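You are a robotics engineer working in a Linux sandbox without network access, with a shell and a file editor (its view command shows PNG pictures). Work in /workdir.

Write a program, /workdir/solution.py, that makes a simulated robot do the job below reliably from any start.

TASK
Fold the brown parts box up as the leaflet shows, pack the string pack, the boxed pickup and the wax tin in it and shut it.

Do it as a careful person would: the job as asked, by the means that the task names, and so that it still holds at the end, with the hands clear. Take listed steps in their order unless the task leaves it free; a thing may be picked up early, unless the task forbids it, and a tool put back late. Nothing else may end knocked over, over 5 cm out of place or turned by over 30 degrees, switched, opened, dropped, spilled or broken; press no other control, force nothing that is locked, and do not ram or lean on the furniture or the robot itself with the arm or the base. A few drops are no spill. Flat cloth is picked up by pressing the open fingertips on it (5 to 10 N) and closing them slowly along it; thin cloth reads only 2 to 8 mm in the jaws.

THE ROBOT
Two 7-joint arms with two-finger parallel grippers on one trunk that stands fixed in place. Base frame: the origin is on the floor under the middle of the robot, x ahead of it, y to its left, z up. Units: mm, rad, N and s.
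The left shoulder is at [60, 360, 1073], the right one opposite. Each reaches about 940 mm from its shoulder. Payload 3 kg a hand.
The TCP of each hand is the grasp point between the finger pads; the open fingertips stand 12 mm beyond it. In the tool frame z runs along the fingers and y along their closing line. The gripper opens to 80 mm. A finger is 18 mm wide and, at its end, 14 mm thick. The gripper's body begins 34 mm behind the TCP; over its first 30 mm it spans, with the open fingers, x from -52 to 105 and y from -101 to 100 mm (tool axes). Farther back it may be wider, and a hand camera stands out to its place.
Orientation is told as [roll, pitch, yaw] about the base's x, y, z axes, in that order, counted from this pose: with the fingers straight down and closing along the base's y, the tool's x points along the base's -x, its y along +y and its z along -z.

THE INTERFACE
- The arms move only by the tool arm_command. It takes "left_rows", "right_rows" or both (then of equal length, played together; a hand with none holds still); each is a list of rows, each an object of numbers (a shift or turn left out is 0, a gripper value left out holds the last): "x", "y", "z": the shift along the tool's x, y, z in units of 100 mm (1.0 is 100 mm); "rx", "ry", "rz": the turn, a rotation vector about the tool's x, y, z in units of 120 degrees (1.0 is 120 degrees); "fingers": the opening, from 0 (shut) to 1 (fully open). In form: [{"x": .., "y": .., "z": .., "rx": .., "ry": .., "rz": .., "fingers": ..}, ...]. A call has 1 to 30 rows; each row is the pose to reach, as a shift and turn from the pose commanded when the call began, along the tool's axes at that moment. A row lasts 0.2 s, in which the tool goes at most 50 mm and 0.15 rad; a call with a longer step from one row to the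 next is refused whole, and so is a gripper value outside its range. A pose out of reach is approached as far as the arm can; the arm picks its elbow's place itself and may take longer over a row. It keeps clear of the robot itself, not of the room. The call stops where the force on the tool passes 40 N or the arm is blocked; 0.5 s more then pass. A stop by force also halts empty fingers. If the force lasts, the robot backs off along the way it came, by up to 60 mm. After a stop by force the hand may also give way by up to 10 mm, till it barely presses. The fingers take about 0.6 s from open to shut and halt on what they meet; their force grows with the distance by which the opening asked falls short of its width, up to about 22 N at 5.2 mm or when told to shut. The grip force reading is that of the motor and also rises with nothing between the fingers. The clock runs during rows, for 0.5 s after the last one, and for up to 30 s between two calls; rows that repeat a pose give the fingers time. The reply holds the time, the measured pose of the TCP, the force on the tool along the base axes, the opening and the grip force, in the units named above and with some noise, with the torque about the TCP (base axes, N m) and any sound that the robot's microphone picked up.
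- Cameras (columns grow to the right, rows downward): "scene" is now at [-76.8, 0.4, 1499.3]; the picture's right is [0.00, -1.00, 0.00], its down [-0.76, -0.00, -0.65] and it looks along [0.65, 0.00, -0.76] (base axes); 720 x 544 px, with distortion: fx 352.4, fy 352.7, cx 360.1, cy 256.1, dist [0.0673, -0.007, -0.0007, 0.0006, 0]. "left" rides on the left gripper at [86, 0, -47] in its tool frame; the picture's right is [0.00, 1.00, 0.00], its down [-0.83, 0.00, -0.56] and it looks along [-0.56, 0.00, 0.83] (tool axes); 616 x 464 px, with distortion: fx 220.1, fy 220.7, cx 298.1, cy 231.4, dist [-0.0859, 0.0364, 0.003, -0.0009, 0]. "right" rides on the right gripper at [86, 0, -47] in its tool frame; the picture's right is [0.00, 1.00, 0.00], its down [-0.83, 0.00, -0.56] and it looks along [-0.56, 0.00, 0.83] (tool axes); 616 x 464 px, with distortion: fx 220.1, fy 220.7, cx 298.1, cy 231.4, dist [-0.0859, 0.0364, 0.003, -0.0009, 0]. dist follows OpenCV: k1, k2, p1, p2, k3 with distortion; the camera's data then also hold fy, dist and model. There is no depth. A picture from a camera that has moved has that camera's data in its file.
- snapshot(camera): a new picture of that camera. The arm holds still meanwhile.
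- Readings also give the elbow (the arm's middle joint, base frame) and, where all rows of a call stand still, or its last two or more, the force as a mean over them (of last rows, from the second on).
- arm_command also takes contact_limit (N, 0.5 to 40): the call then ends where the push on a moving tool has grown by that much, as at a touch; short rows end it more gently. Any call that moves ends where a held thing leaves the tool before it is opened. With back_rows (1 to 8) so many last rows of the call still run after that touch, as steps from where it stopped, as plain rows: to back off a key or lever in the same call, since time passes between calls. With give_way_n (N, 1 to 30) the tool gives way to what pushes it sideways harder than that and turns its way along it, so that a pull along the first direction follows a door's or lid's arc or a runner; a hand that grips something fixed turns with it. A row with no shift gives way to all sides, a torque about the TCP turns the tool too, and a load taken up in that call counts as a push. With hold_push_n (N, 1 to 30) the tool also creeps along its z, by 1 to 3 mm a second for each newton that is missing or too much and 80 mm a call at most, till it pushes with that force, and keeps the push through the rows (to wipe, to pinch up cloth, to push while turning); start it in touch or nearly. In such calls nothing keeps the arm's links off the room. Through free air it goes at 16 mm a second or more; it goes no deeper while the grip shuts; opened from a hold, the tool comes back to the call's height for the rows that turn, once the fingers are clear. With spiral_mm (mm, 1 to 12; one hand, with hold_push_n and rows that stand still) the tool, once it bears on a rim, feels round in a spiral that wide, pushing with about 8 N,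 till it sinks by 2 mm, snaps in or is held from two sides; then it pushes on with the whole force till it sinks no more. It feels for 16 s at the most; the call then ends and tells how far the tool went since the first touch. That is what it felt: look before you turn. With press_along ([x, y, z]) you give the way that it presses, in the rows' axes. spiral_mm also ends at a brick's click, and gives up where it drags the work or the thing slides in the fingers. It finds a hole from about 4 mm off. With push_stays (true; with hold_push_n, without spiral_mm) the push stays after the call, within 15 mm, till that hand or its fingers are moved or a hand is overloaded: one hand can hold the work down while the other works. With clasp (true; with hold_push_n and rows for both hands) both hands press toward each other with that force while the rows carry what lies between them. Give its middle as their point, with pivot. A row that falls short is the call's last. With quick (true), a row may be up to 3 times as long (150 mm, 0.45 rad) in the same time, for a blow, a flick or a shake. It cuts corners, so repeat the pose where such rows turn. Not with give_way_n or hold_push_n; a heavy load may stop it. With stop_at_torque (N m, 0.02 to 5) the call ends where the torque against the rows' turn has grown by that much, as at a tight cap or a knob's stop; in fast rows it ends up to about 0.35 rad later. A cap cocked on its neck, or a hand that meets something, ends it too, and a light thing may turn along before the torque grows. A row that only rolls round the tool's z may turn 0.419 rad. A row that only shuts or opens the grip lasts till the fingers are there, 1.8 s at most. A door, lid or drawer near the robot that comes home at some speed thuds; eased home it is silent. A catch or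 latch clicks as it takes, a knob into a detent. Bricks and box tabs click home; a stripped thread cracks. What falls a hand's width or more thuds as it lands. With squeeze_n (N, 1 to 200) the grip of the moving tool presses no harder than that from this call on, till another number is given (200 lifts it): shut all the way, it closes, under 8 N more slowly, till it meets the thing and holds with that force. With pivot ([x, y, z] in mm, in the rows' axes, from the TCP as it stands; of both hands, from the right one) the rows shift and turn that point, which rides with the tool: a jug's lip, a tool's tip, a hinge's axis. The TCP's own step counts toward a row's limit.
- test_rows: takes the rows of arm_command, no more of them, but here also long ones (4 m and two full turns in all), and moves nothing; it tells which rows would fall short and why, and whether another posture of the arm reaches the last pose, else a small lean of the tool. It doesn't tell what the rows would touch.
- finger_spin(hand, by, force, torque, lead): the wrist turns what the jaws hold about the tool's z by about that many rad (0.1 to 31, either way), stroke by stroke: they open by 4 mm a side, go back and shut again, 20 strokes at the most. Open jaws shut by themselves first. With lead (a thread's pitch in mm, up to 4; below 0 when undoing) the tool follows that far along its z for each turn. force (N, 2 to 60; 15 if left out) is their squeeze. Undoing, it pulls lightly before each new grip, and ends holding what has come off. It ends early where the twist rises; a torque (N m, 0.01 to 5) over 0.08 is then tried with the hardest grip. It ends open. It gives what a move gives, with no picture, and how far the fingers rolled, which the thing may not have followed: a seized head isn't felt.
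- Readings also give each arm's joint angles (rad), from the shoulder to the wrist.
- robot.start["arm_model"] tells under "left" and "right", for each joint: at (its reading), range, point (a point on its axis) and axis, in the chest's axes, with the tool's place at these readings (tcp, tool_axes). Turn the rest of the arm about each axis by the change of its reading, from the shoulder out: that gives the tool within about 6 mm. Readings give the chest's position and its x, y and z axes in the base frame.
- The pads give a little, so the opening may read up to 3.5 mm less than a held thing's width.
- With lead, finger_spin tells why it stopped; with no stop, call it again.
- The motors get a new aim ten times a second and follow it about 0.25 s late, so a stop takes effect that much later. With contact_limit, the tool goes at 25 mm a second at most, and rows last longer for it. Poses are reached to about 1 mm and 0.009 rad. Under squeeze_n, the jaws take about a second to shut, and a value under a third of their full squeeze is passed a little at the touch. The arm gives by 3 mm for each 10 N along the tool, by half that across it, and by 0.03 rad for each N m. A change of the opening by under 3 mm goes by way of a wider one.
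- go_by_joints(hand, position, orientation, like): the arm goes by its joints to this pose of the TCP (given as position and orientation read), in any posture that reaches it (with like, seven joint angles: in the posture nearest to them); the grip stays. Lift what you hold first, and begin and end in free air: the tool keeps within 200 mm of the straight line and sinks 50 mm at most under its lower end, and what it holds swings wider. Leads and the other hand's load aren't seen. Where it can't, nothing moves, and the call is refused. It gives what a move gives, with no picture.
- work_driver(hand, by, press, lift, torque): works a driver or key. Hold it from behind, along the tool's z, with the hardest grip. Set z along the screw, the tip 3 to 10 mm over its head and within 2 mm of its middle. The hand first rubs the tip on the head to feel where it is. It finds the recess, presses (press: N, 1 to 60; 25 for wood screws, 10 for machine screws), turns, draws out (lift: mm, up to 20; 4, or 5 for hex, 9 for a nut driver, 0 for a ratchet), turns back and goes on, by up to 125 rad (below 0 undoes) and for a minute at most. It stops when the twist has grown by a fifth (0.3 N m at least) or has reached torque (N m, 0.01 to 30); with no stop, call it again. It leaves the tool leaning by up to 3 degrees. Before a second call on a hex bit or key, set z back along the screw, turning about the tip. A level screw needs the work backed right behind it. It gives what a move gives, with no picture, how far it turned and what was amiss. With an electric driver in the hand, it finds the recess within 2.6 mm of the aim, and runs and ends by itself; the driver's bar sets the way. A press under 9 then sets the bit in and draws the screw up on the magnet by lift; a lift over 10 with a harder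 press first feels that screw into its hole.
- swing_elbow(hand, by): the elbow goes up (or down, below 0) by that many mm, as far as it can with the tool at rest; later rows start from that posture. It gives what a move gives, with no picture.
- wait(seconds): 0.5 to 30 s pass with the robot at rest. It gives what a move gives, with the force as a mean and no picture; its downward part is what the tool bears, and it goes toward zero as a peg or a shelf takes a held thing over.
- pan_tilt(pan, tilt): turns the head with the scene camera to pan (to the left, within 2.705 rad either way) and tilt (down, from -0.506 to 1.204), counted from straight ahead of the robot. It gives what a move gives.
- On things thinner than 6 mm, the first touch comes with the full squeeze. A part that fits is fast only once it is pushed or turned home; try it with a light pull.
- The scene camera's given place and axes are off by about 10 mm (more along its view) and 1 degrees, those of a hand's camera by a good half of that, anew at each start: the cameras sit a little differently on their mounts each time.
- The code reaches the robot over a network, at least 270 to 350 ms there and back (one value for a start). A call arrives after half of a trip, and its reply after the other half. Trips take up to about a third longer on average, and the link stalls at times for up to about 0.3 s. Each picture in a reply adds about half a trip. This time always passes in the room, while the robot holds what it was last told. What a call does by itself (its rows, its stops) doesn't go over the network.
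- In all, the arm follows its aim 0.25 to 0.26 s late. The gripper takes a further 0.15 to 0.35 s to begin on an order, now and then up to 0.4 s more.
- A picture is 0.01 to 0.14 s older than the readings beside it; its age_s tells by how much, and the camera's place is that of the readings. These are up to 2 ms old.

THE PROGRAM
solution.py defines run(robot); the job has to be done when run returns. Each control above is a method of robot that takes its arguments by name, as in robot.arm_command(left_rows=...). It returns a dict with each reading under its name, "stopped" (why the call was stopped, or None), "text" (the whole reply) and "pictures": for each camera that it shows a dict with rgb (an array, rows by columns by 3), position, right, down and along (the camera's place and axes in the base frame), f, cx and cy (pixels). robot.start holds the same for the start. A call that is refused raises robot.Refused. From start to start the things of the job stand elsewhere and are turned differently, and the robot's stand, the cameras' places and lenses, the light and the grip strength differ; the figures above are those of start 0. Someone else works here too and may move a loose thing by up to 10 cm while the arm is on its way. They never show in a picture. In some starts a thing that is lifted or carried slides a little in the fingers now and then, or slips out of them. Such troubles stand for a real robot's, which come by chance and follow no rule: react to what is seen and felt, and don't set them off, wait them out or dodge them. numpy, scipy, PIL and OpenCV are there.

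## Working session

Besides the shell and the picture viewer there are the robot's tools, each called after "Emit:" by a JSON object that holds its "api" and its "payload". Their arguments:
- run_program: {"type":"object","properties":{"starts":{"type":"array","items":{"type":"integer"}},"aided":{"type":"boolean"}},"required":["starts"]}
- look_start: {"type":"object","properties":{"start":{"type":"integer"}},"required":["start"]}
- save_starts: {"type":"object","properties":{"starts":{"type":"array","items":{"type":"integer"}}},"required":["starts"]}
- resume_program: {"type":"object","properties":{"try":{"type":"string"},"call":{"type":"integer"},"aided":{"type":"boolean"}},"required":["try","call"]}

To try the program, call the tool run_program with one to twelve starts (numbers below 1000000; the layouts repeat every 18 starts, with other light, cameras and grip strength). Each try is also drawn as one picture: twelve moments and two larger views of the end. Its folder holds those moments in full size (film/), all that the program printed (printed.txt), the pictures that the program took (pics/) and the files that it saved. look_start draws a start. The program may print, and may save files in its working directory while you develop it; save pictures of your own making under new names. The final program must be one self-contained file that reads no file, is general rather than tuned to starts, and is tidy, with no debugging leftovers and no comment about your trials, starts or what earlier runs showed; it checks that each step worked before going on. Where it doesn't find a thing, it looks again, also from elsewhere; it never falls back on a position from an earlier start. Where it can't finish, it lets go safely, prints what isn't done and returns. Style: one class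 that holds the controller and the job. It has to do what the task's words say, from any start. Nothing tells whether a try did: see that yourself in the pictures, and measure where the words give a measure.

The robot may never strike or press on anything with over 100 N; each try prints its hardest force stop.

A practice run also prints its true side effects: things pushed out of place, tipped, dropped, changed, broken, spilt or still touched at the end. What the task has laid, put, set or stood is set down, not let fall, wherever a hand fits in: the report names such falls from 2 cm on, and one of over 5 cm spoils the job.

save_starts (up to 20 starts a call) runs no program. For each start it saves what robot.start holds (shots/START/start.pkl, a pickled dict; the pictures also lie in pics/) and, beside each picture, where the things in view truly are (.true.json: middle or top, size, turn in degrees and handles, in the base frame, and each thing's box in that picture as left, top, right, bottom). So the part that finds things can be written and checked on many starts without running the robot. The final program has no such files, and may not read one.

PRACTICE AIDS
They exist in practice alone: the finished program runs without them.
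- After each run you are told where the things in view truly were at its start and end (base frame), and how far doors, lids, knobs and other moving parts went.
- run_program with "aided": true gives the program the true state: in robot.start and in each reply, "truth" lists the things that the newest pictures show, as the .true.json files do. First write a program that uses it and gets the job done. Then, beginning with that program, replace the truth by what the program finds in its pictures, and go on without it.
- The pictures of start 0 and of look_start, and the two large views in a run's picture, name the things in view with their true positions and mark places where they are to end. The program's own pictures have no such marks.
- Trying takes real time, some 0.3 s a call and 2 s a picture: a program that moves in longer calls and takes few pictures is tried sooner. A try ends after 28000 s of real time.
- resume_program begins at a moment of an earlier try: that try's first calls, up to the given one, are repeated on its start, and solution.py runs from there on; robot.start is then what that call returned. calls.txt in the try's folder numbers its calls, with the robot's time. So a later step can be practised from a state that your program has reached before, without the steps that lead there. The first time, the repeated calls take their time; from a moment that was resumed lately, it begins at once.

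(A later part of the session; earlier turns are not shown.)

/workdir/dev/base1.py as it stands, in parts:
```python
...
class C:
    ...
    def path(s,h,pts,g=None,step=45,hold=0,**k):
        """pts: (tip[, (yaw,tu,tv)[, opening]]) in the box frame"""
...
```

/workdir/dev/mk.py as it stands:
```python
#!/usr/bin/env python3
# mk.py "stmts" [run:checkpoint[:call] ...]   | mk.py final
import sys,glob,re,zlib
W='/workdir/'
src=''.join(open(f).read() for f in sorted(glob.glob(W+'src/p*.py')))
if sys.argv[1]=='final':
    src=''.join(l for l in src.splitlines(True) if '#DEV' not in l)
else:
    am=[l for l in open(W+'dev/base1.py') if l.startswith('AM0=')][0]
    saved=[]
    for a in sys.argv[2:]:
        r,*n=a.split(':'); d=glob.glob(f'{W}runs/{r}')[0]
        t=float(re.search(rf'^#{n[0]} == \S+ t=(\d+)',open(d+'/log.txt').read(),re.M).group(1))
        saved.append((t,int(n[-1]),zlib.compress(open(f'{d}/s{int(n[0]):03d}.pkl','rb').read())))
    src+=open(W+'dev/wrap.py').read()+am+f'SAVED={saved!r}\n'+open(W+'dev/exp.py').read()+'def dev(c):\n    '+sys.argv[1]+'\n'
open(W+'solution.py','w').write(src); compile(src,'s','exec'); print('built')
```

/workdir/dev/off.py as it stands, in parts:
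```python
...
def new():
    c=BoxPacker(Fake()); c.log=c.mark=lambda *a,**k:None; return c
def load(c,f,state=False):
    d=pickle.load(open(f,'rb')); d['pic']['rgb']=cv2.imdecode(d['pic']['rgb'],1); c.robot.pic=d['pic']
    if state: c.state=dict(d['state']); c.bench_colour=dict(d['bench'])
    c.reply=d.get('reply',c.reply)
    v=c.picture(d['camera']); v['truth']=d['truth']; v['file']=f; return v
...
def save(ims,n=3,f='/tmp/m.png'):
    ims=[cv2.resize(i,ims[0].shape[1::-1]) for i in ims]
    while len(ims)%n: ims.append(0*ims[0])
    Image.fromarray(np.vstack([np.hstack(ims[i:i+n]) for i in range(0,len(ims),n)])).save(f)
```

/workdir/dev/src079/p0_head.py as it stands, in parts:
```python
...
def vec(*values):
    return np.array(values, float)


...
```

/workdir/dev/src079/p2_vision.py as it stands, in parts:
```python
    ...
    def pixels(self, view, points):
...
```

```bash
cd /workdir; python3 - <<'E'
from PIL import Image, ImageDraw
d='runs/082_start5011/pics/'
n=['103_scene','121_right','363_right','373_left','386_left','395_left','433_right','472_right','498_left','511_left','525_left','530_scene','562_right','567_scene','577_left','695_left']
W,H=400,301
m=Image.new('RGB',(W*4,H*4))
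for i,k in enumerate(n):
    im=Image.open(d+k+'.png').convert('RGB').resize((W,H)); ImageDraw.Draw(im).text((4,4),k,fill=(255,0,0)); m.paste(im,(i%4*W,i//4*H))
m.save('/tmp/m.png')
E
```

```text
(no output)
```

View /tmp/m.png

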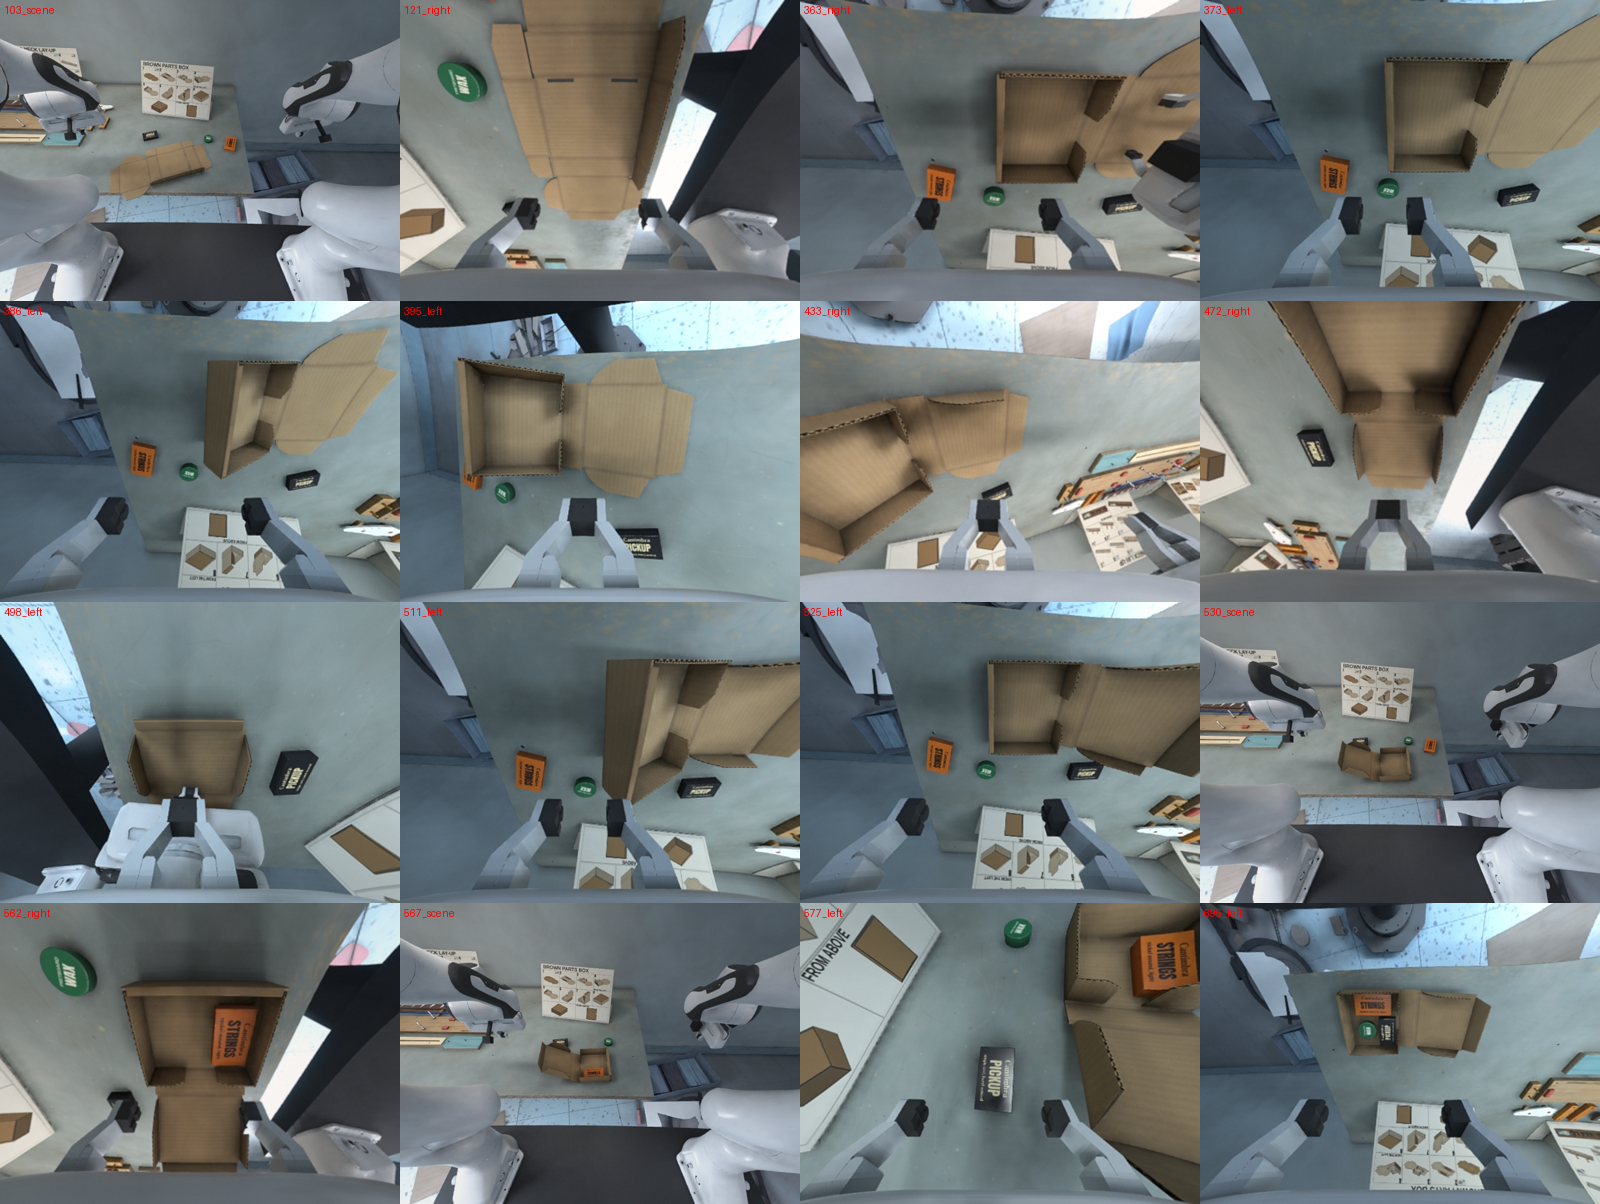

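```bash
cd /workdir; python3 - <<'E'
from PIL import Image, ImageDraw
import json,numpy as np
d='runs/082_start5011/pics/'
n=['567_scene','570_left','577_left','579_left','591_scene','597_left','599_left','607_left','621_left']
W,H=500,377
m=Image.new('RGB',(W*3,H*3))
for i,k in enumerate(n):
    im=Image.open(d+k+'.png').convert('RGB')
    if 'scene' in k: im=im.crop((180,200,460,410))
    im=im.resize((W,H)); ImageDraw.Draw(im).text((4,4),k,fill=(255,0,0)); m.paste(im,(i%3*W,i//3*H))
    j=json.load(open(d+k+'.json')); print(k,np.round(j['position']),np.round(j['along'],2),np.round(j['right'],2))
m.save('/tmp/m.png')
E
grep -n -B12 -A25 -E '^53[0-9] ' runs/082_start5011/calls.txt | sed -n 1,70p | cut -d: -f2 | cut -d- -f2 | tr '\n' ';'
```

```text
567_scene [ -76.    0. 1500.] [ 0.65  0.   -0.76] [ 0. -1.  0.]
570_left [ 551.  130. 1151.] [ 0.33 -0.   -0.94] [ 0.  1. -0.]
577_left [573. 231. 942.] [ 0.15 -0.21 -0.97] [-0.97 -0.21 -0.11]
579_left [575. 229. 897.] [ 0.15 -0.21 -0.97] [-0.98 -0.19 -0.11]
591_scene [ -77.    0. 1500.] [ 0.65  0.   -0.76] [ 0. -1.  0.]
597_left [587. 367. 899.] [-0.01 -0.57 -0.82] [ 0.98  0.16 -0.12]
599_left [589. 370. 855.] [-0.02 -0.57 -0.82] [ 0.98  0.14 -0.12]
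607_left [378.  44. 868.] [ 0.56  0.04 -0.83] [-0.07  1.    0.  ]
621_left [ 285.   73. 1119.] [ 0.56  0.04 -0.83] [-0.07  1.   -0.  ]
518 1099.7 s arm_command;519 1103.9 s arm_command;520 1106.2 s arm_command;521 1107.6 s arm_command;522 1108.0 s snapshot;523 1109.8 s arm_command;524 1110.2 s snapshot;525 1112.1 s arm_command;526 1113.3 s arm_command;527 1117.0 s arm_command;528 1119.9 s arm_command;529 1123.0 s arm_command;530 1128.8 s arm_command;531 1130.7 s arm_command;532 1133.2 s arm_command;533 1134.6 s arm_command;534 1135.9 s arm_command;535 1138.7 s arm_command;536 1139.0 s snapshot;537 1141.5 s arm_command;538 1145.9 s arm_command;539 1148.5 s arm_command;540 1151.2 s arm_command;541 1153.4 s arm_command;542 1153.8 s snapshot;543 1155.5 s arm_command;544 1155.8 s snapshot;545 1157.7 s arm_command;546 1159.0 s arm_command;547 1162.7 s arm_command;548 1165.5 s arm_command;549 1172.4 s arm_command;550 1174.0 s arm_command;551 1175.3 s arm_command;552 1175.6 s snapshot;553 1180.4 s arm_command;554 1186.5 s arm_command;555 1188.5 s arm_command;556 1191.1 s arm_command;557 1192.5 s arm_command;558 1193.9 s arm_command;559 1195.2 s arm_command;560 1197.4 s arm_command;561 1199.0 s go_by_joints;562 1200.5 s arm_command;563 1203.7 s arm_command;564 1205.9 s go_by_joints;
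```

View /tmp/m.png

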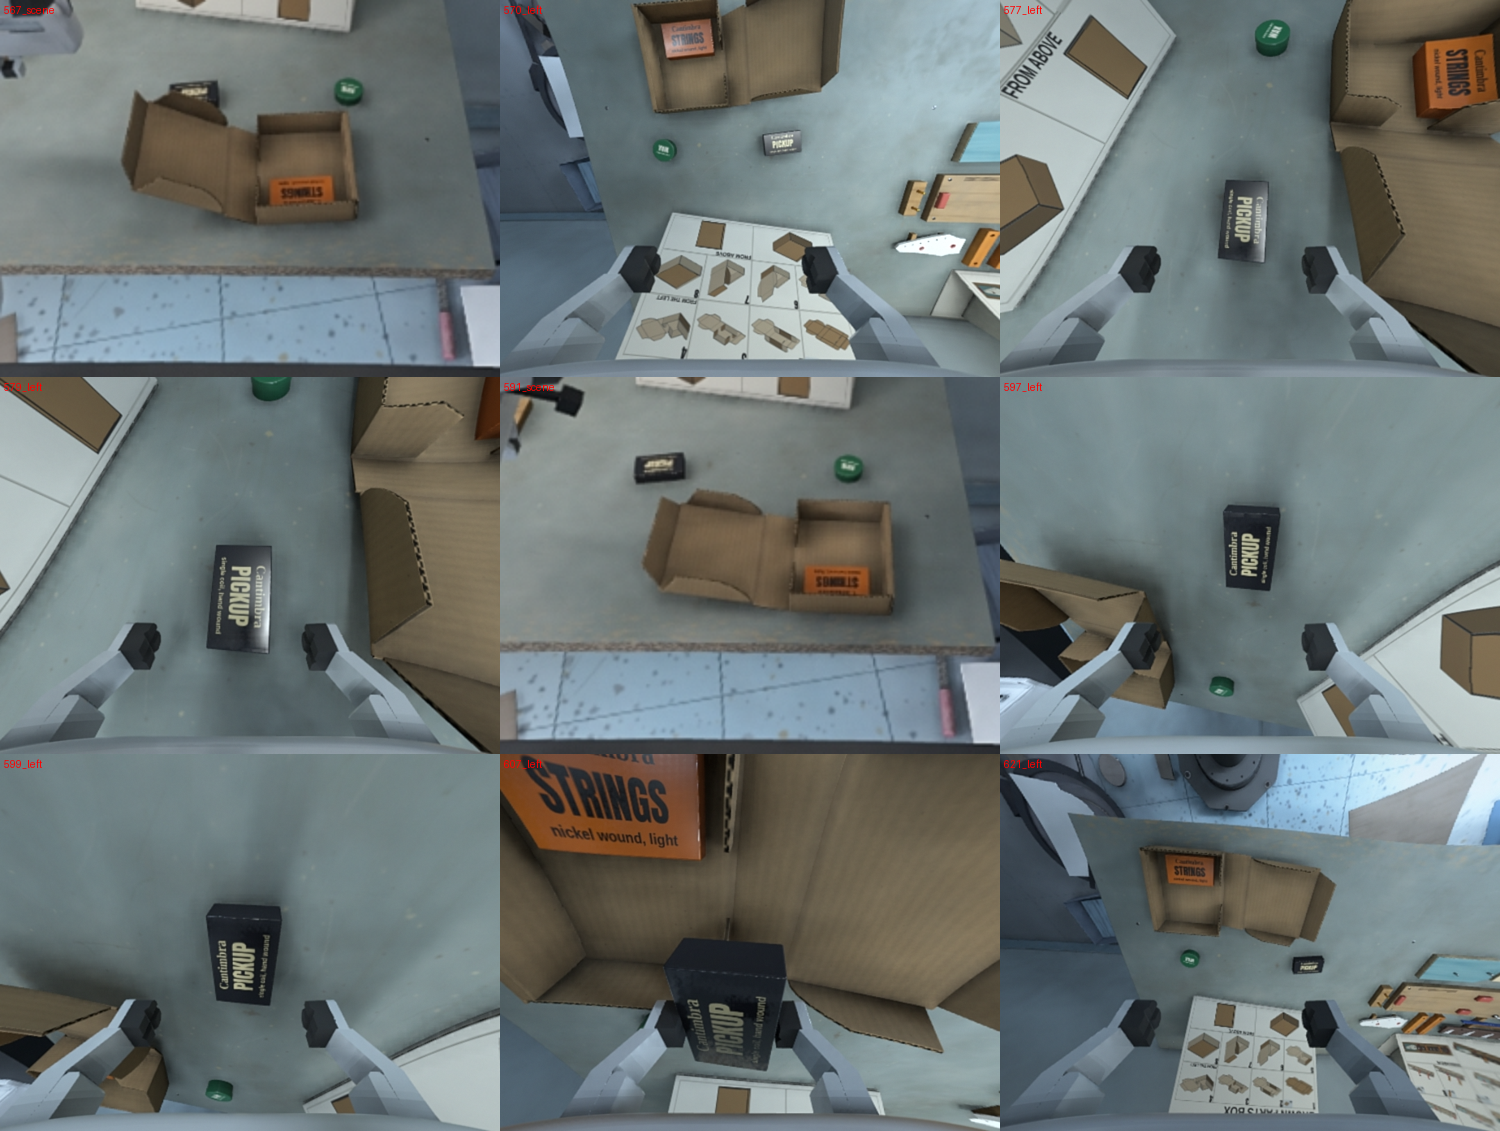

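```bash
cd /workdir; dev/mk.py "go(c,None,'pack_boxed_pickup')"
```

```text
built
```

Emit:
{"api": "run_program", "payload": {"starts": [5011], "aided": true}}

```text
start 5011: the program ran to its end; ended at 1204 s after 573 calls; force stops 0; side effects: none; picture: runs/083_start5011/film.png
truly, at the start (base frame, mm): brown parts box middle [432.0, 134.0, 741.0], turned 16.0 degrees; string pack middle [568.0, -157.0, 748.0], turned -14.0 degrees; brown parts box inside top [432.0, 136.0, 743.0], turned 16.0 degrees; boxed pickup middle [619.0, 281.0, 750.0], turned 109.0 degrees; wax tin middle [601.0, -40.0, 749.0], turned -105.0 degrees; brown parts box inner wall middle [474.0, -11.0, 741.0], turned to 0.0 degrees (shut 90.0, open 0.0); brown parts box wall top middle [466.0, 15.0, 741.0], turned to -0.0 degrees (shut 90.0, open 0.0); brown parts box right back ear middle [508.0, 255.0, 741.0], turned to 0.0 degrees (shut 90.0, open 0.0); brown parts box right front ear middle [561.0, 70.0, 741.0], turned to -0.0 degrees (shut 90.0, open 0.0); brown parts box right lid wing middle [472.0, 344.0, 741.0], turned to 0.0 degrees (shut 90.0, open 0.0); brown parts box front wall middle [459.0, 42.0, 741.0], turned to -0.0 degrees (shut 90.0, open 0.0); brown parts box right side middle [534.0, 163.0, 741.0], turned to -0.0 degrees (shut 90.0, open 0.0); brown parts box back wall middle [406.0, 227.0, 741.0], turned to -0.0 degrees (shut 90.0, open 0.0); brown parts box lid middle [381.0, 314.0, 741.0], turned to 0.0 degrees (shut 90.0, open 0.0); brown parts box left front ear middle [357.0, 12.0, 741.0], turned to -0.0 degrees (shut 90.0, open 0.0); brown parts box lid flap middle [357.0, 398.0, 741.0], turned to 0.0 degrees (shut 90.0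, open 0.0)
truly, at the end (base frame, mm): brown parts box middle [440.0, 36.0, 741.0], turned 5.0 degrees; string pack middle [397.0, 38.0, 751.0], turned 95.0 degrees; brown parts box inside top [439.0, 38.0, 743.0], turned 5.0 degrees; boxed pickup middle [464.0, 80.0, 753.0], turned -175.0 degrees; wax tin middle [601.0, -40.0, 749.0], turned -105.0 degrees; brown parts box lid flap middle [419.0, 262.0, 860.0], turned to 49.8 degrees (shut 90.0, open 0.0); brown parts box right lid wing middle [501.0, 203.0, 822.0], turned to 92.1 degrees (shut 90.0, open 0.0); brown parts box lid middle [424.0, 204.0, 804.0], turned to -0.6 degrees (shut 90.0, open 0.0); brown parts box left lid wing middle [349.0, 190.0, 821.0], turned to 91.7 degrees (shut 90.0, open 0.0); brown parts box back wall middle [431.0, 128.0, 755.0], turned to 33.2 degrees (shut 90.0, open 0.0); brown parts box right back ear middle [488.0, 108.0, 766.0], turned to 90.6 degrees (shut 90.0, open 0.0); locating pin middle [696.0, 565.0, 762.0], turned 90.0 degrees; brown parts box left back ear middle [380.0, 98.0, 766.0], turned to 91.4 degrees (shut 90.0, open 0.0); pin block middle [718.0, 565.0, 749.0], turned -90.0 degrees; locating pin middle [740.0, 565.0, 762.0], turned 90.0 degrees; brown parts box wall top middle [446.0, -32.0, 791.0], turned to 90.2 degrees (shut 90.0, open 0.0)
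truly, parts that move: brown parts box inner wall turns from 90 (shut) to 0 (open) degrees: 0 at the start, 0 to 122.6 on the way, 88.9 at the end; brown parts box wall top turns from 90 (shut) to 0 (open) degrees: -0 at the start, -0.2 to 91.5 on the way, 90.2 at the end; brown parts box right back ear turns from 90 (shut) to 0 (open) degrees: 0 at the start, -9.9 to 167.8 on the way, 90.6 at the end; brown parts box right front ear turns from 90 (shut) to 0 (open) degrees: -0 at the start, -9.9 to 143.1 on the way, 89.6 at the end; brown parts box right lid wing turns from 90 (shut) to 0 (open) degrees: 0 at the start, 0 to 166.7 on the way, 92.1 at the end; brown parts box front wall turns from 90 (shut) to 0 (open) degrees: -0 at the start, -0.2 to 93.4 on the way, 89.4 at the end; brown parts box right side turns from 90 (shut) to 0 (open) degrees: -0 at the start, -0 to 139.5 on the way, 89.3 at the end; brown parts box back wall turns from 90 (shut) to 0 (open) degrees: -0 at the start, -1.4 to 85.8 on the way, 33.2 at the end
```

```bash
cd /workdir; cp dev/final_082.py solution.py; d=$(ls -d runs/083*); grep -n -E 'workplace' $d/log.txt; sed -n '/== set_tray_down/,$p' $d/log.txt | cut -c1-220
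```

```text
18:#94 workplace [422.5  27.5 740.1] 0 box[-1.0 -1.5]y0.1 
#499 == set_tray_down t=1060 real=796 J=0.31l4 l5:1.4/0.15 r5:0.2/0.71 box[0.6 -1.5]y0.1 Ns=89 Fs=89 NBe=91 FBe=91 F=89 T=90 B=33 Lid=-1 Nw=92 Fw=92 Fl=50 
#500 spot string pack s 0.83 0.92 true[111 -205 -1] err[0.5 -0.6 -0.6] y-1 box[0.6 -1.5]y0.1 
#500 spot boxed pickup s 0.66 0.62 true[201 227 -1] err[1.3 0.5 -0.6] y-1 box[0.6 -1.5]y0.1 
#500 spot wax tin s 0.79 1.00 true[154 -91 -1] err[0.2 -0.5 -0.6] box[0.6 -1.5]y0.1 
#500 grip string pack right [ 110.5 -204.5    6. ] [-18.   0.   0.] box[0.6 -1.5]y0.1 
#505 spot string pack r 0.90 0.90 true[111 -205 -1] err[-0.4 -0.3 -0.6] y-0 box[0.6 -1.5]y0.1 
#507 spot string pack r 0.90 0.96 true[111 -205 -1] err[-0.1 -0.4 -0.6] y-0 box[0.6 -1.5]y0.1 
#511 gripped 52.0 [-18.7   0.    0. ] R[111 -206 5] F[-1 -0 -0] g52 box[0.6 -1.5]y0.1 
#512 carried [33, 33, 33, 33, 33, 33, 69, 69, 69, 69, 69, 69, 69, 69, 69] R[-20 7 68] F[-0 -0 -1] g52 box[0.6 -1.5]y0.1 
#514 look r q=0.94  box[1.0 -0.8]y0.0 
#514 in hand 0.82 slid [0.  1.9 0. ] true[-20 7 62] err[0.3 -2.3 1.2] y-0 R[-20 8 68] F[0 -0 -1] g52 box[1.0 -0.8]y0.0 
#518 down R[-20 5 9] F[-0 0 -1] g52 box[1.0 -0.8]y0.0 
#531 look r q=0.92  box[1.9 -1.0]y0.1 
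#531 spot string pack r 0.91 0.85 true[-41 5 2] err[0.9 0.2 -0.6] y0 box[1.9 -1.0]y0.1 
#536 == pack_string_pack t=1132 real=838 J=0.32l4 l5:0.2/0.70 r5:-1.1/0.50 box[1.9 -1.0]y0.1 Ns=89 Fs=89 NBe=91 FBe=91 F=89 T=90 B=33 Lid=-1 Nw=92 Fw=92 Fl=50 
#537 spot boxed pickup s 0.65 0.60 true[202 227 -1] err[1.8 0.6 -0.6] y-1 box[1.9 -1.0]y0.1 
#537 spot wax tin s 0.79 1.00 true[156 -91 -1] err[0.2 -0.6 -0.6] box[1.9 -1.0]y0.1 
#537 grip boxed pickup left [199.8 226.7   7. ] [-74.6  -6.7  -1.9] box[1.9 -1.0]y0.1 
#542 spot boxed pickup l 0.83 0.96 true[202 227 -1] err[0.6 -1.5 -0.6] y0 box[1.9 -1.0]y0.1 
#544 spot boxed pickup l 0.85 0.88 true[202 227 -1] err[0.2 -1.4 -0.6] y0 box[1.9 -1.0]y0.1 
#548 gripped 46.4 [-76.2  -6.8  -1.7] L[201 228 8] F[0 0 0] g46 box[1.9 -1.0]y0.1 
#550 carried [34, 34, 34, 34, 37, 34, 65, 50, 34, 34, 34, 34, 34, 70, 70, 70, 70, 70, 70, 70] L[30 12 70] F[2 -1 -2] g46 box[1.9 -1.0]y0.1 
#552 look l q=0.84  box[2.1 -1.1]y-0.0 
#552 in hand 0.48 slid [1.1 0.  0. ] true[31 12 62] err[-0.2 -1.4 -0.6] y-1 tilt7 L[30 12 70] F[-0 -0 -2] g46 box[2.1 -1.1]y-0.0 
#556 down L[29 13 13] F[1 0 -0] g46 box[2.1 -1.1]y-0.0 
#568 look l q=0.89  box[0.9 -2.1]y0.0 
#568 spot boxed pickup l 0.73 0.79 true[29 40 2] err[1.2 -0.8 -0.6] y-0 box[0.9 -2.1]y0.0 
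#573 == pack_boxed_pickup t=1204 real=882 J=0.32l4 l5:-0.4/0.27 r5:0.2/0.70 box[0.9 -2.1]y0.0 Ns=89 Fs=89 NBe=91 FBe=91 T=90 B=33 Lid=-1 Nw=92 Fw=92 Fl=50 
```

```bash
cd /workdir; python3 - <<'E'
import glob,os
d='runs/082_start5011/'
p=sorted(os.path.basename(f)[:-4] for f in glob.glob(d+'pics/*.png'))[3:]
L=[l.split() for l in open(d+'calls.txt')]
s=[l for l in L if l[3]=='snapshot']
print(len(p),len(s))
m={int(a[0]):b for a,b in zip(s,p)}
for l in L[508:540]: print(l[0],l[1],l[3],m.get(int(l[0]),''))
E
sed -n 60,200p dev/exp.py | grep -E '^def ' ; cat dev/off.py
```

```text
91 91
509 1083.4 arm_command 
510 1086.3 arm_command 
511 1087.9 go_by_joints 
512 1088.2 snapshot 567_scene
513 1090.6 arm_command 
514 1093.3 arm_command 
515 1093.6 snapshot 570_left
516 1094.8 arm_command 
517 1097.2 arm_command 
518 1099.7 arm_command 
519 1103.9 arm_command 
520 1106.2 arm_command 
521 1107.6 arm_command 
522 1108.0 snapshot 577_left
523 1109.8 arm_command 
524 1110.2 snapshot 579_left
525 1112.1 arm_command 
526 1113.3 arm_command 
527 1117.0 arm_command 
528 1119.9 arm_command 
529 1123.0 arm_command 
530 1128.8 arm_command 
531 1130.7 arm_command 
532 1133.2 arm_command 
533 1134.6 arm_command 
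534 1135.9 arm_command 
535 1138.7 arm_command 
536 1139.0 snapshot 591_scene
537 1141.5 arm_command 
538 1145.9 arm_command 
539 1148.5 arm_command 
540 1151.2 arm_command 
def expD(c,ds):
def expE(c,*ds,begin='pack_string_pack',end='pack_wax_tin'):
def expF(c):
def creep(c,n=5):
import glob,pickle,sys,os
from PIL import Image
W='/workdir/'
exec(''.join(open(f).read() for f in sorted(glob.glob(W+'src/p*.py'))))
np.set_printoptions(precision=1,suppress=True,linewidth=200)
class Fake:
    start=pickle.load(open(W+'shots/0/start.pkl','rb'))
    def snapshot(s,camera): return {'pictures':{camera:s.pic}}
def new():
    c=BoxPacker(Fake()); c.log=c.mark=lambda *a,**k:None; return c
def load(c,f,state=False):
    d=pickle.load(open(f,'rb')); d['pic']['rgb']=cv2.imdecode(d['pic']['rgb'],1); c.robot.pic=d['pic']
    if state: c.state=dict(d['state']); c.bench_colour=dict(d['bench'])
    c.reply=d.get('reply',c.reply)
    v=c.picture(d['camera']); v['truth']=d['truth']; v['file']=f; return v
def draw(c,v,thing='box',z=2,edges=True):
    im=cv2.resize(v['rgb'],None,fx=z,fy=z,interpolation=cv2.INTER_CUBIC)
    P=lambda p:((c.pixels(v,p)+.5)*z-.5)
    for s in c.solids(thing,c.state):
        r=s[1::2]; pts=np.concatenate([np.linspace(a,b,6) for a,b in zip(r,np.roll(r,-1,0))])
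        cv2.polylines(im,[(P(pts)*16).astype(np.int32)],True,(0,255,255),1,cv2.LINE_AA,4)
    if edges:
        m=c.edges(thing,v,4); eye,ax=c.camera(v,c.state)
        for p in P(eye+m['rays']@ax.T): cv2.circle(im,tuple((p*16).astype(int)),16,(255,0,0),-1,cv2.LINE_AA,4)
    return im
def save(ims,n=3,f='/tmp/m.png'):
    ims=[cv2.resize(i,ims[0].shape[1::-1]) for i in ims]
    while len(ims)%n: ims.append(0*ims[0])
    Image.fromarray(np.vstack([np.hstack(ims[i:i+n]) for i in range(0,len(ims),n)])).save(f)
```

```bash
cd /workdir; dev/mk.py "peek(c); say(c.attitude('left'), c.reply['left_joint angles']); c.reply=c.robot.pan_tilt(pan=0.15,tilt=0.86); c.robot.snapshot(camera='scene'); c.view_from('right',vec(560,-130),150,yaw=90,lean=-25); c.log('x',all=True); c.view_from('right',vec(520,-160),90,yaw=80,lean=-45)" "083_start5011:536"
```

```text
built
```

Emit:
{"api": "resume_program", "payload": {"try": "082_start5011", "call": 527, "aided": true}}

```text
start 5011: the program ran to its end; ended at 1131 s after 11 calls; force stops 0; side effects: order flap is still touched; picture: runs/084_start5011/film.png
truly, at the start (base frame, mm): brown parts box middle [432.0, 134.0, 741.0], turned 16.0 degrees; string pack middle [568.0, -157.0, 748.0], turned -14.0 degrees; brown parts box inside top [432.0, 136.0, 743.0], turned 16.0 degrees; boxed pickup middle [619.0, 281.0, 750.0], turned 109.0 degrees; wax tin middle [601.0, -40.0, 749.0], turned -105.0 degrees; brown parts box inner wall middle [474.0, -11.0, 741.0], turned to 0.0 degrees (shut 90.0, open 0.0); brown parts box wall top middle [466.0, 15.0, 741.0], turned to -0.0 degrees (shut 90.0, open 0.0); brown parts box right back ear middle [508.0, 255.0, 741.0], turned to 0.0 degrees (shut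 90.0, open 0.0); brown parts box right front ear middle [561.0, 70.0, 741.0], turned to -0.0 degrees (shut 90.0, open 0.0); brown parts box right lid wing middle [472.0, 344.0, 741.0], turned to 0.0 degrees (shut 90.0, open 0.0); brown parts box front wall middle [459.0, 42.0, 741.0], turned to -0.0 degrees (shut 90.0, open 0.0); brown parts box right side middle [534.0, 163.0, 741.0], turned to -0.0 degrees (shut 90.0, open 0.0); brown parts box back wall middle [406.0, 227.0, 741.0], turned to -0.0 degrees (shut 90.0, open 0.0); brown parts box lid middle [381.0, 314.0, 741.0], turned to 0.0 degrees (shut 90.0, open 0.0); brown parts box left front ear middle [357.0, 12.0, 741.0], turned to -0.0 degrees (shut 90.0, open 0.0); brown parts box lid flap middle [357.0, 398.0, 741.0], turned to 0.0 degrees (shut 90.0, open 0.0)
truly, at the end (base frame, mm): brown parts box middle [415.0, -23.0, 741.0], turned -2.0 degrees; string pack middle [371.0, -15.0, 751.0], turned 88.0 degrees; brown parts box inside top [415.0, -21.0, 743.0], turned -2.0 degrees; boxed pickup middle [587.0, 221.0, 750.0], turned 98.0 degrees; wax tin middle [601.0, -40.0, 749.0], turned -105.0 degrees; brown parts box right lid wing middle [499.0, 162.0, 771.0], turned to 91.6 degrees (shut 90.0, open 0.0); brown parts box wall top middle [412.0, -91.0, 791.0], turned to 90.3 degrees (shut 90.0, open 0.0); brown parts box front wall middle [412.0, -95.0, 766.0], turned to 89.4 degrees (shut 90.0, open 0.0); brown parts box inner wall middle [412.0, -88.0, 766.0], turned to 88.9 degrees (shut 90.0, open 0.0); brown parts box lid flap middle [425.0, 241.0, 773.0], turned to 49.8 degrees (shut 90.0, open 0.0); brown parts box right side middle [496.0, -26.0, 766.0], turned to 89.3 degrees (shut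 90.0, open 0.0); brown parts box lid middle [422.0, 164.0, 752.0], turned to -3.2 degrees (shut 90.0, open 0.0); brown parts box right back ear middle [472.0, 43.0, 766.0], turned to 90.0 degrees (shut 90.0, open 0.0); brown parts box back wall middle [418.0, 73.0, 745.0], turned to 7.3 degrees (shut 90.0, open 0.0); brown parts box left side middle [333.0, -20.0, 766.0], turned to 89.3 degrees (shut 90.0, open 0.0); brown parts box left lid wing middle [346.0, 168.0, 771.0], turned to 92.3 degrees (shut 90.0, open 0.0)
truly, parts that move: brown parts box inner wall turns from 90 (shut) to 0 (open) degrees: 0 at the start, 0 to 122.5 on the way, 88.9 at the end; brown parts box wall top turns from 90 (shut) to 0 (open) degrees: -0 at the start, -0.2 to 91.5 on the way, 90.3 at the end; brown parts box right back ear turns from 90 (shut) to 0 (open) degrees: 0 at the start, -10.8 to 167.7 on the way, 90 at the end; brown parts box right front ear turns from 90 (shut) to 0 (open) degrees: -0 at the start, -10.8 to 142.1 on the way, 89.6 at the end; brown parts box right lid wing turns from 90 (shut) to 0 (open) degrees: 0 at the start, 0 to 165.6 on the way, 91.6 at the end; brown parts box front wall turns from 90 (shut) to 0 (open) degrees: -0 at the start, -0.2 to 93 on the way, 89.4 at the end; brown parts box right side turns from 90 (shut) to 0 (open) degrees: -0 at the start, -0 to 139.9 on the way, 89.3 at the end; brown parts box back wall turns from 90 (shut) to 0 (open) degrees: -0 at the start, -0.7 to 83.9 on the way, 7.3 at the end
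```

```bash
cd /workdir; cp dev/final_082.py solution.py; d=$(ls -d runs/084*); cat $d/log.txt | cut -c1-220; ls $d/pics
```

```text
#537 peek L[160 267 21] F[0 1 -1] g64 R[46 -379 200] F[1 1 -1] g0 box[0.0 0.0]y0.0t4 Ns=89 Fs=89 NBe=92 FBe=90 B=10 Lid=-3 Nw=92 Fw=92 Fl=50 
#538 left box[0.0 0.0]y0.0t4 Ns=89 Fs=89 NBe=92 FBe=90 B=10 Lid=-3 Nw=92 Fw=92 Fl=50 
string pack [-44.2 6.7 16.9] 4 89.0
boxed pickup [163.7 245.0 9.9] 0 98.0
wax tin [185.5 -15.4 8.9] 0 -105.0
brown parts box right lid wing [76.4 188.4 27.9] None None
brown parts box lid flap [0.0 265.1 27.9] None None
brown parts box left lid wing [-75.7 188.8 27.9] None None
#539 right box[0.0 0.0]y0.0t4 Ns=89 Fs=89 NBe=92 FBe=90 T=90 B=10 Lid=-3 Nw=92 Fw=92 Fl=50 
string pack [-44.2 6.7 16.9] 4 89.0
boxed pickup [163.7 245.0 9.9] 0 98.0
wax tin [185.5 -15.4 8.9] 0 -105.0
brown parts box right lid wing [76.4 188.4 27.9] None None
brown parts box lid flap [0.0 265.1 27.9] None None
brown parts box left lid wing [-75.7 188.8 27.9] None None
#540 scene box[0.0 0.0]y0.0t4 Ns=89 Fs=89 NBe=92 FBe=90 F=89 T=90 B=10 Lid=-3 Nw=92 Fw=92 Fl=50 
string pack [-44.2 6.7 16.9] 4 89.0
boxed pickup [163.7 245.0 9.9] 0 98.0
wax tin [185.5 -15.4 8.9] 0 -105.0
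brown parts box right lid wing [76.4 188.4 27.9] None None
brown parts box lid flap [0.0 265.1 27.9] None None
brown parts box left lid wing [-75.7 188.8 27.9] None None
[ 99.7 -15.   46.4] [-0.504, 0.663, 0.564, 2.222, 1.33, 0.508, 0.389]
#544 x box[-0.9 -2.0]y0.0 Ns=89 Fs=89 FBe=90 F=89 T=90 I=89 B=6 Lid=-3 Nw=92 Fw=92 Fl=50 
589_left.json
589_left.png
590_right.json
590_right.png
591_scene.json
591_scene.png
593_scene.json
593_scene.png
595_right.json
595_right.png
598_right.json
598_right.png
```

```bash
cd /workdir/runs/084_start5011/pics; python3 - <<'E'
from PIL import Image
a=Image.open('591_scene.png').convert('RGB').crop((100,130,460,402)).resize((616,464))
m=Image.new('RGB',(1232,928))
m.paste(a,(0,0))
for i,f in enumerate(['589_left.png','595_right.png','598_right.png'],1): m.paste(Image.open(f).convert('RGB'),(i%2*616,i//2*464))
m.save('/tmp/m.png')
E
```

```text
(no output)
```

View /tmp/m.png

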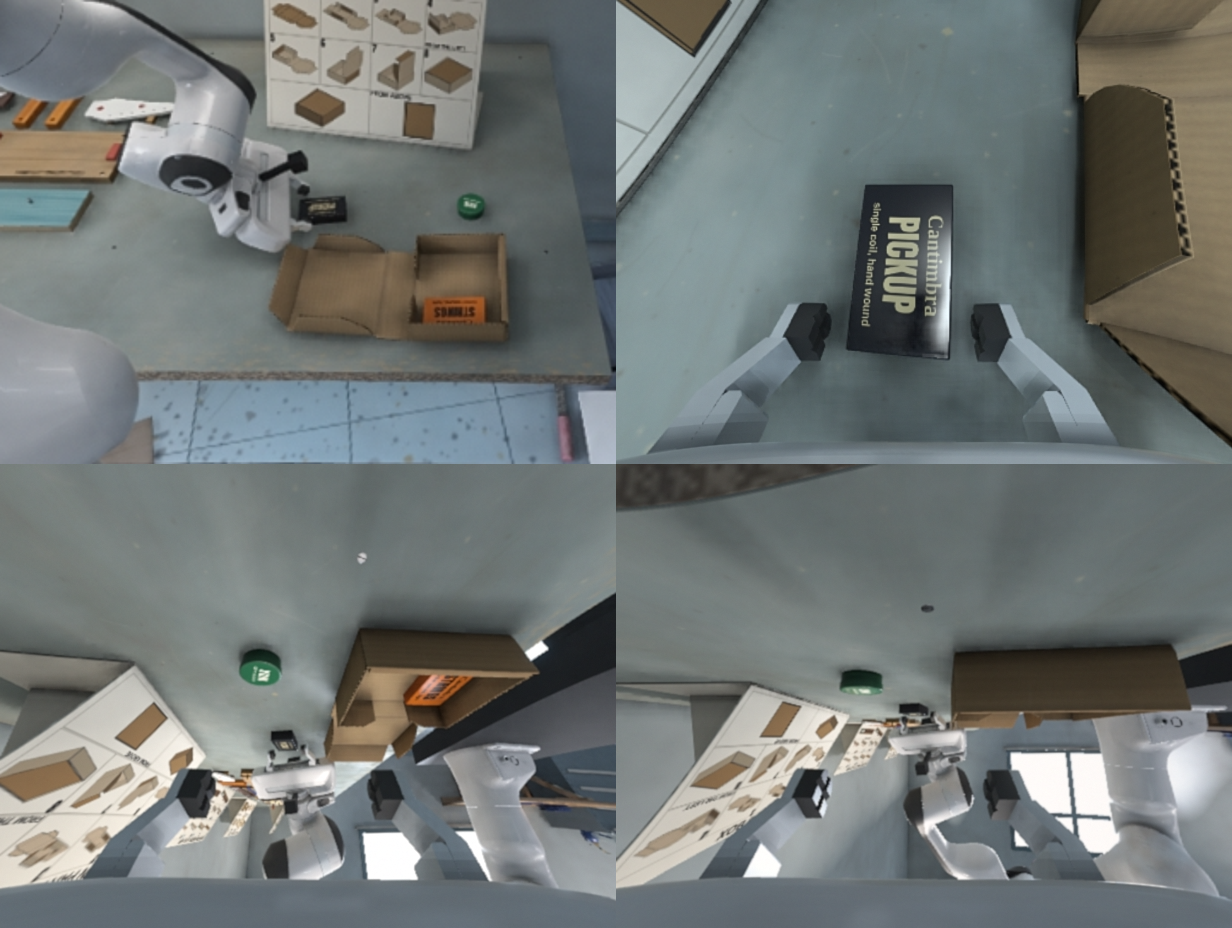

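```bash
cd /workdir; cat > /tmp/a.py <<'E'
from off import *
import json
from PIL import ImageDraw
c=new(); c.__dict__.update(pickle.load(open(W+'runs/083_start5011/s536.pkl','rb')))
ims=[]
for f in sorted(glob.glob(W+'runs/082_start5011/pics/*.json')):
    n=os.path.basename(f)[:-5]
    if not n.split('_')[0] in ('103','121','143','178','215','271','363','386','395','439','449','458','472','498','511','525'): continue
    v=json.load(open(f)); v={k:(np.array(x) if isinstance(x,list) else x) for k,x in v.items()}; v['camera']=n.split('_')[1]
    im=np.array(Image.open(f[:-4]+'png').convert('RGB'))
    a,b=c.pixels(v,vec((619,281,761),(587,221,761)))
    cv2.circle(im,tuple(a.astype(int)),4,(255,0,0),-1); cv2.circle(im,tuple(b.astype(int)),4,(0,255,0),-1)
    cv2.putText(im,n,(5,25),0,1,(255,0,0),2); ims.append(cv2.resize(im,(370,278)))
save(ims,4)
E
dev/py /tmp/a.py
```

```text
(no output)
```

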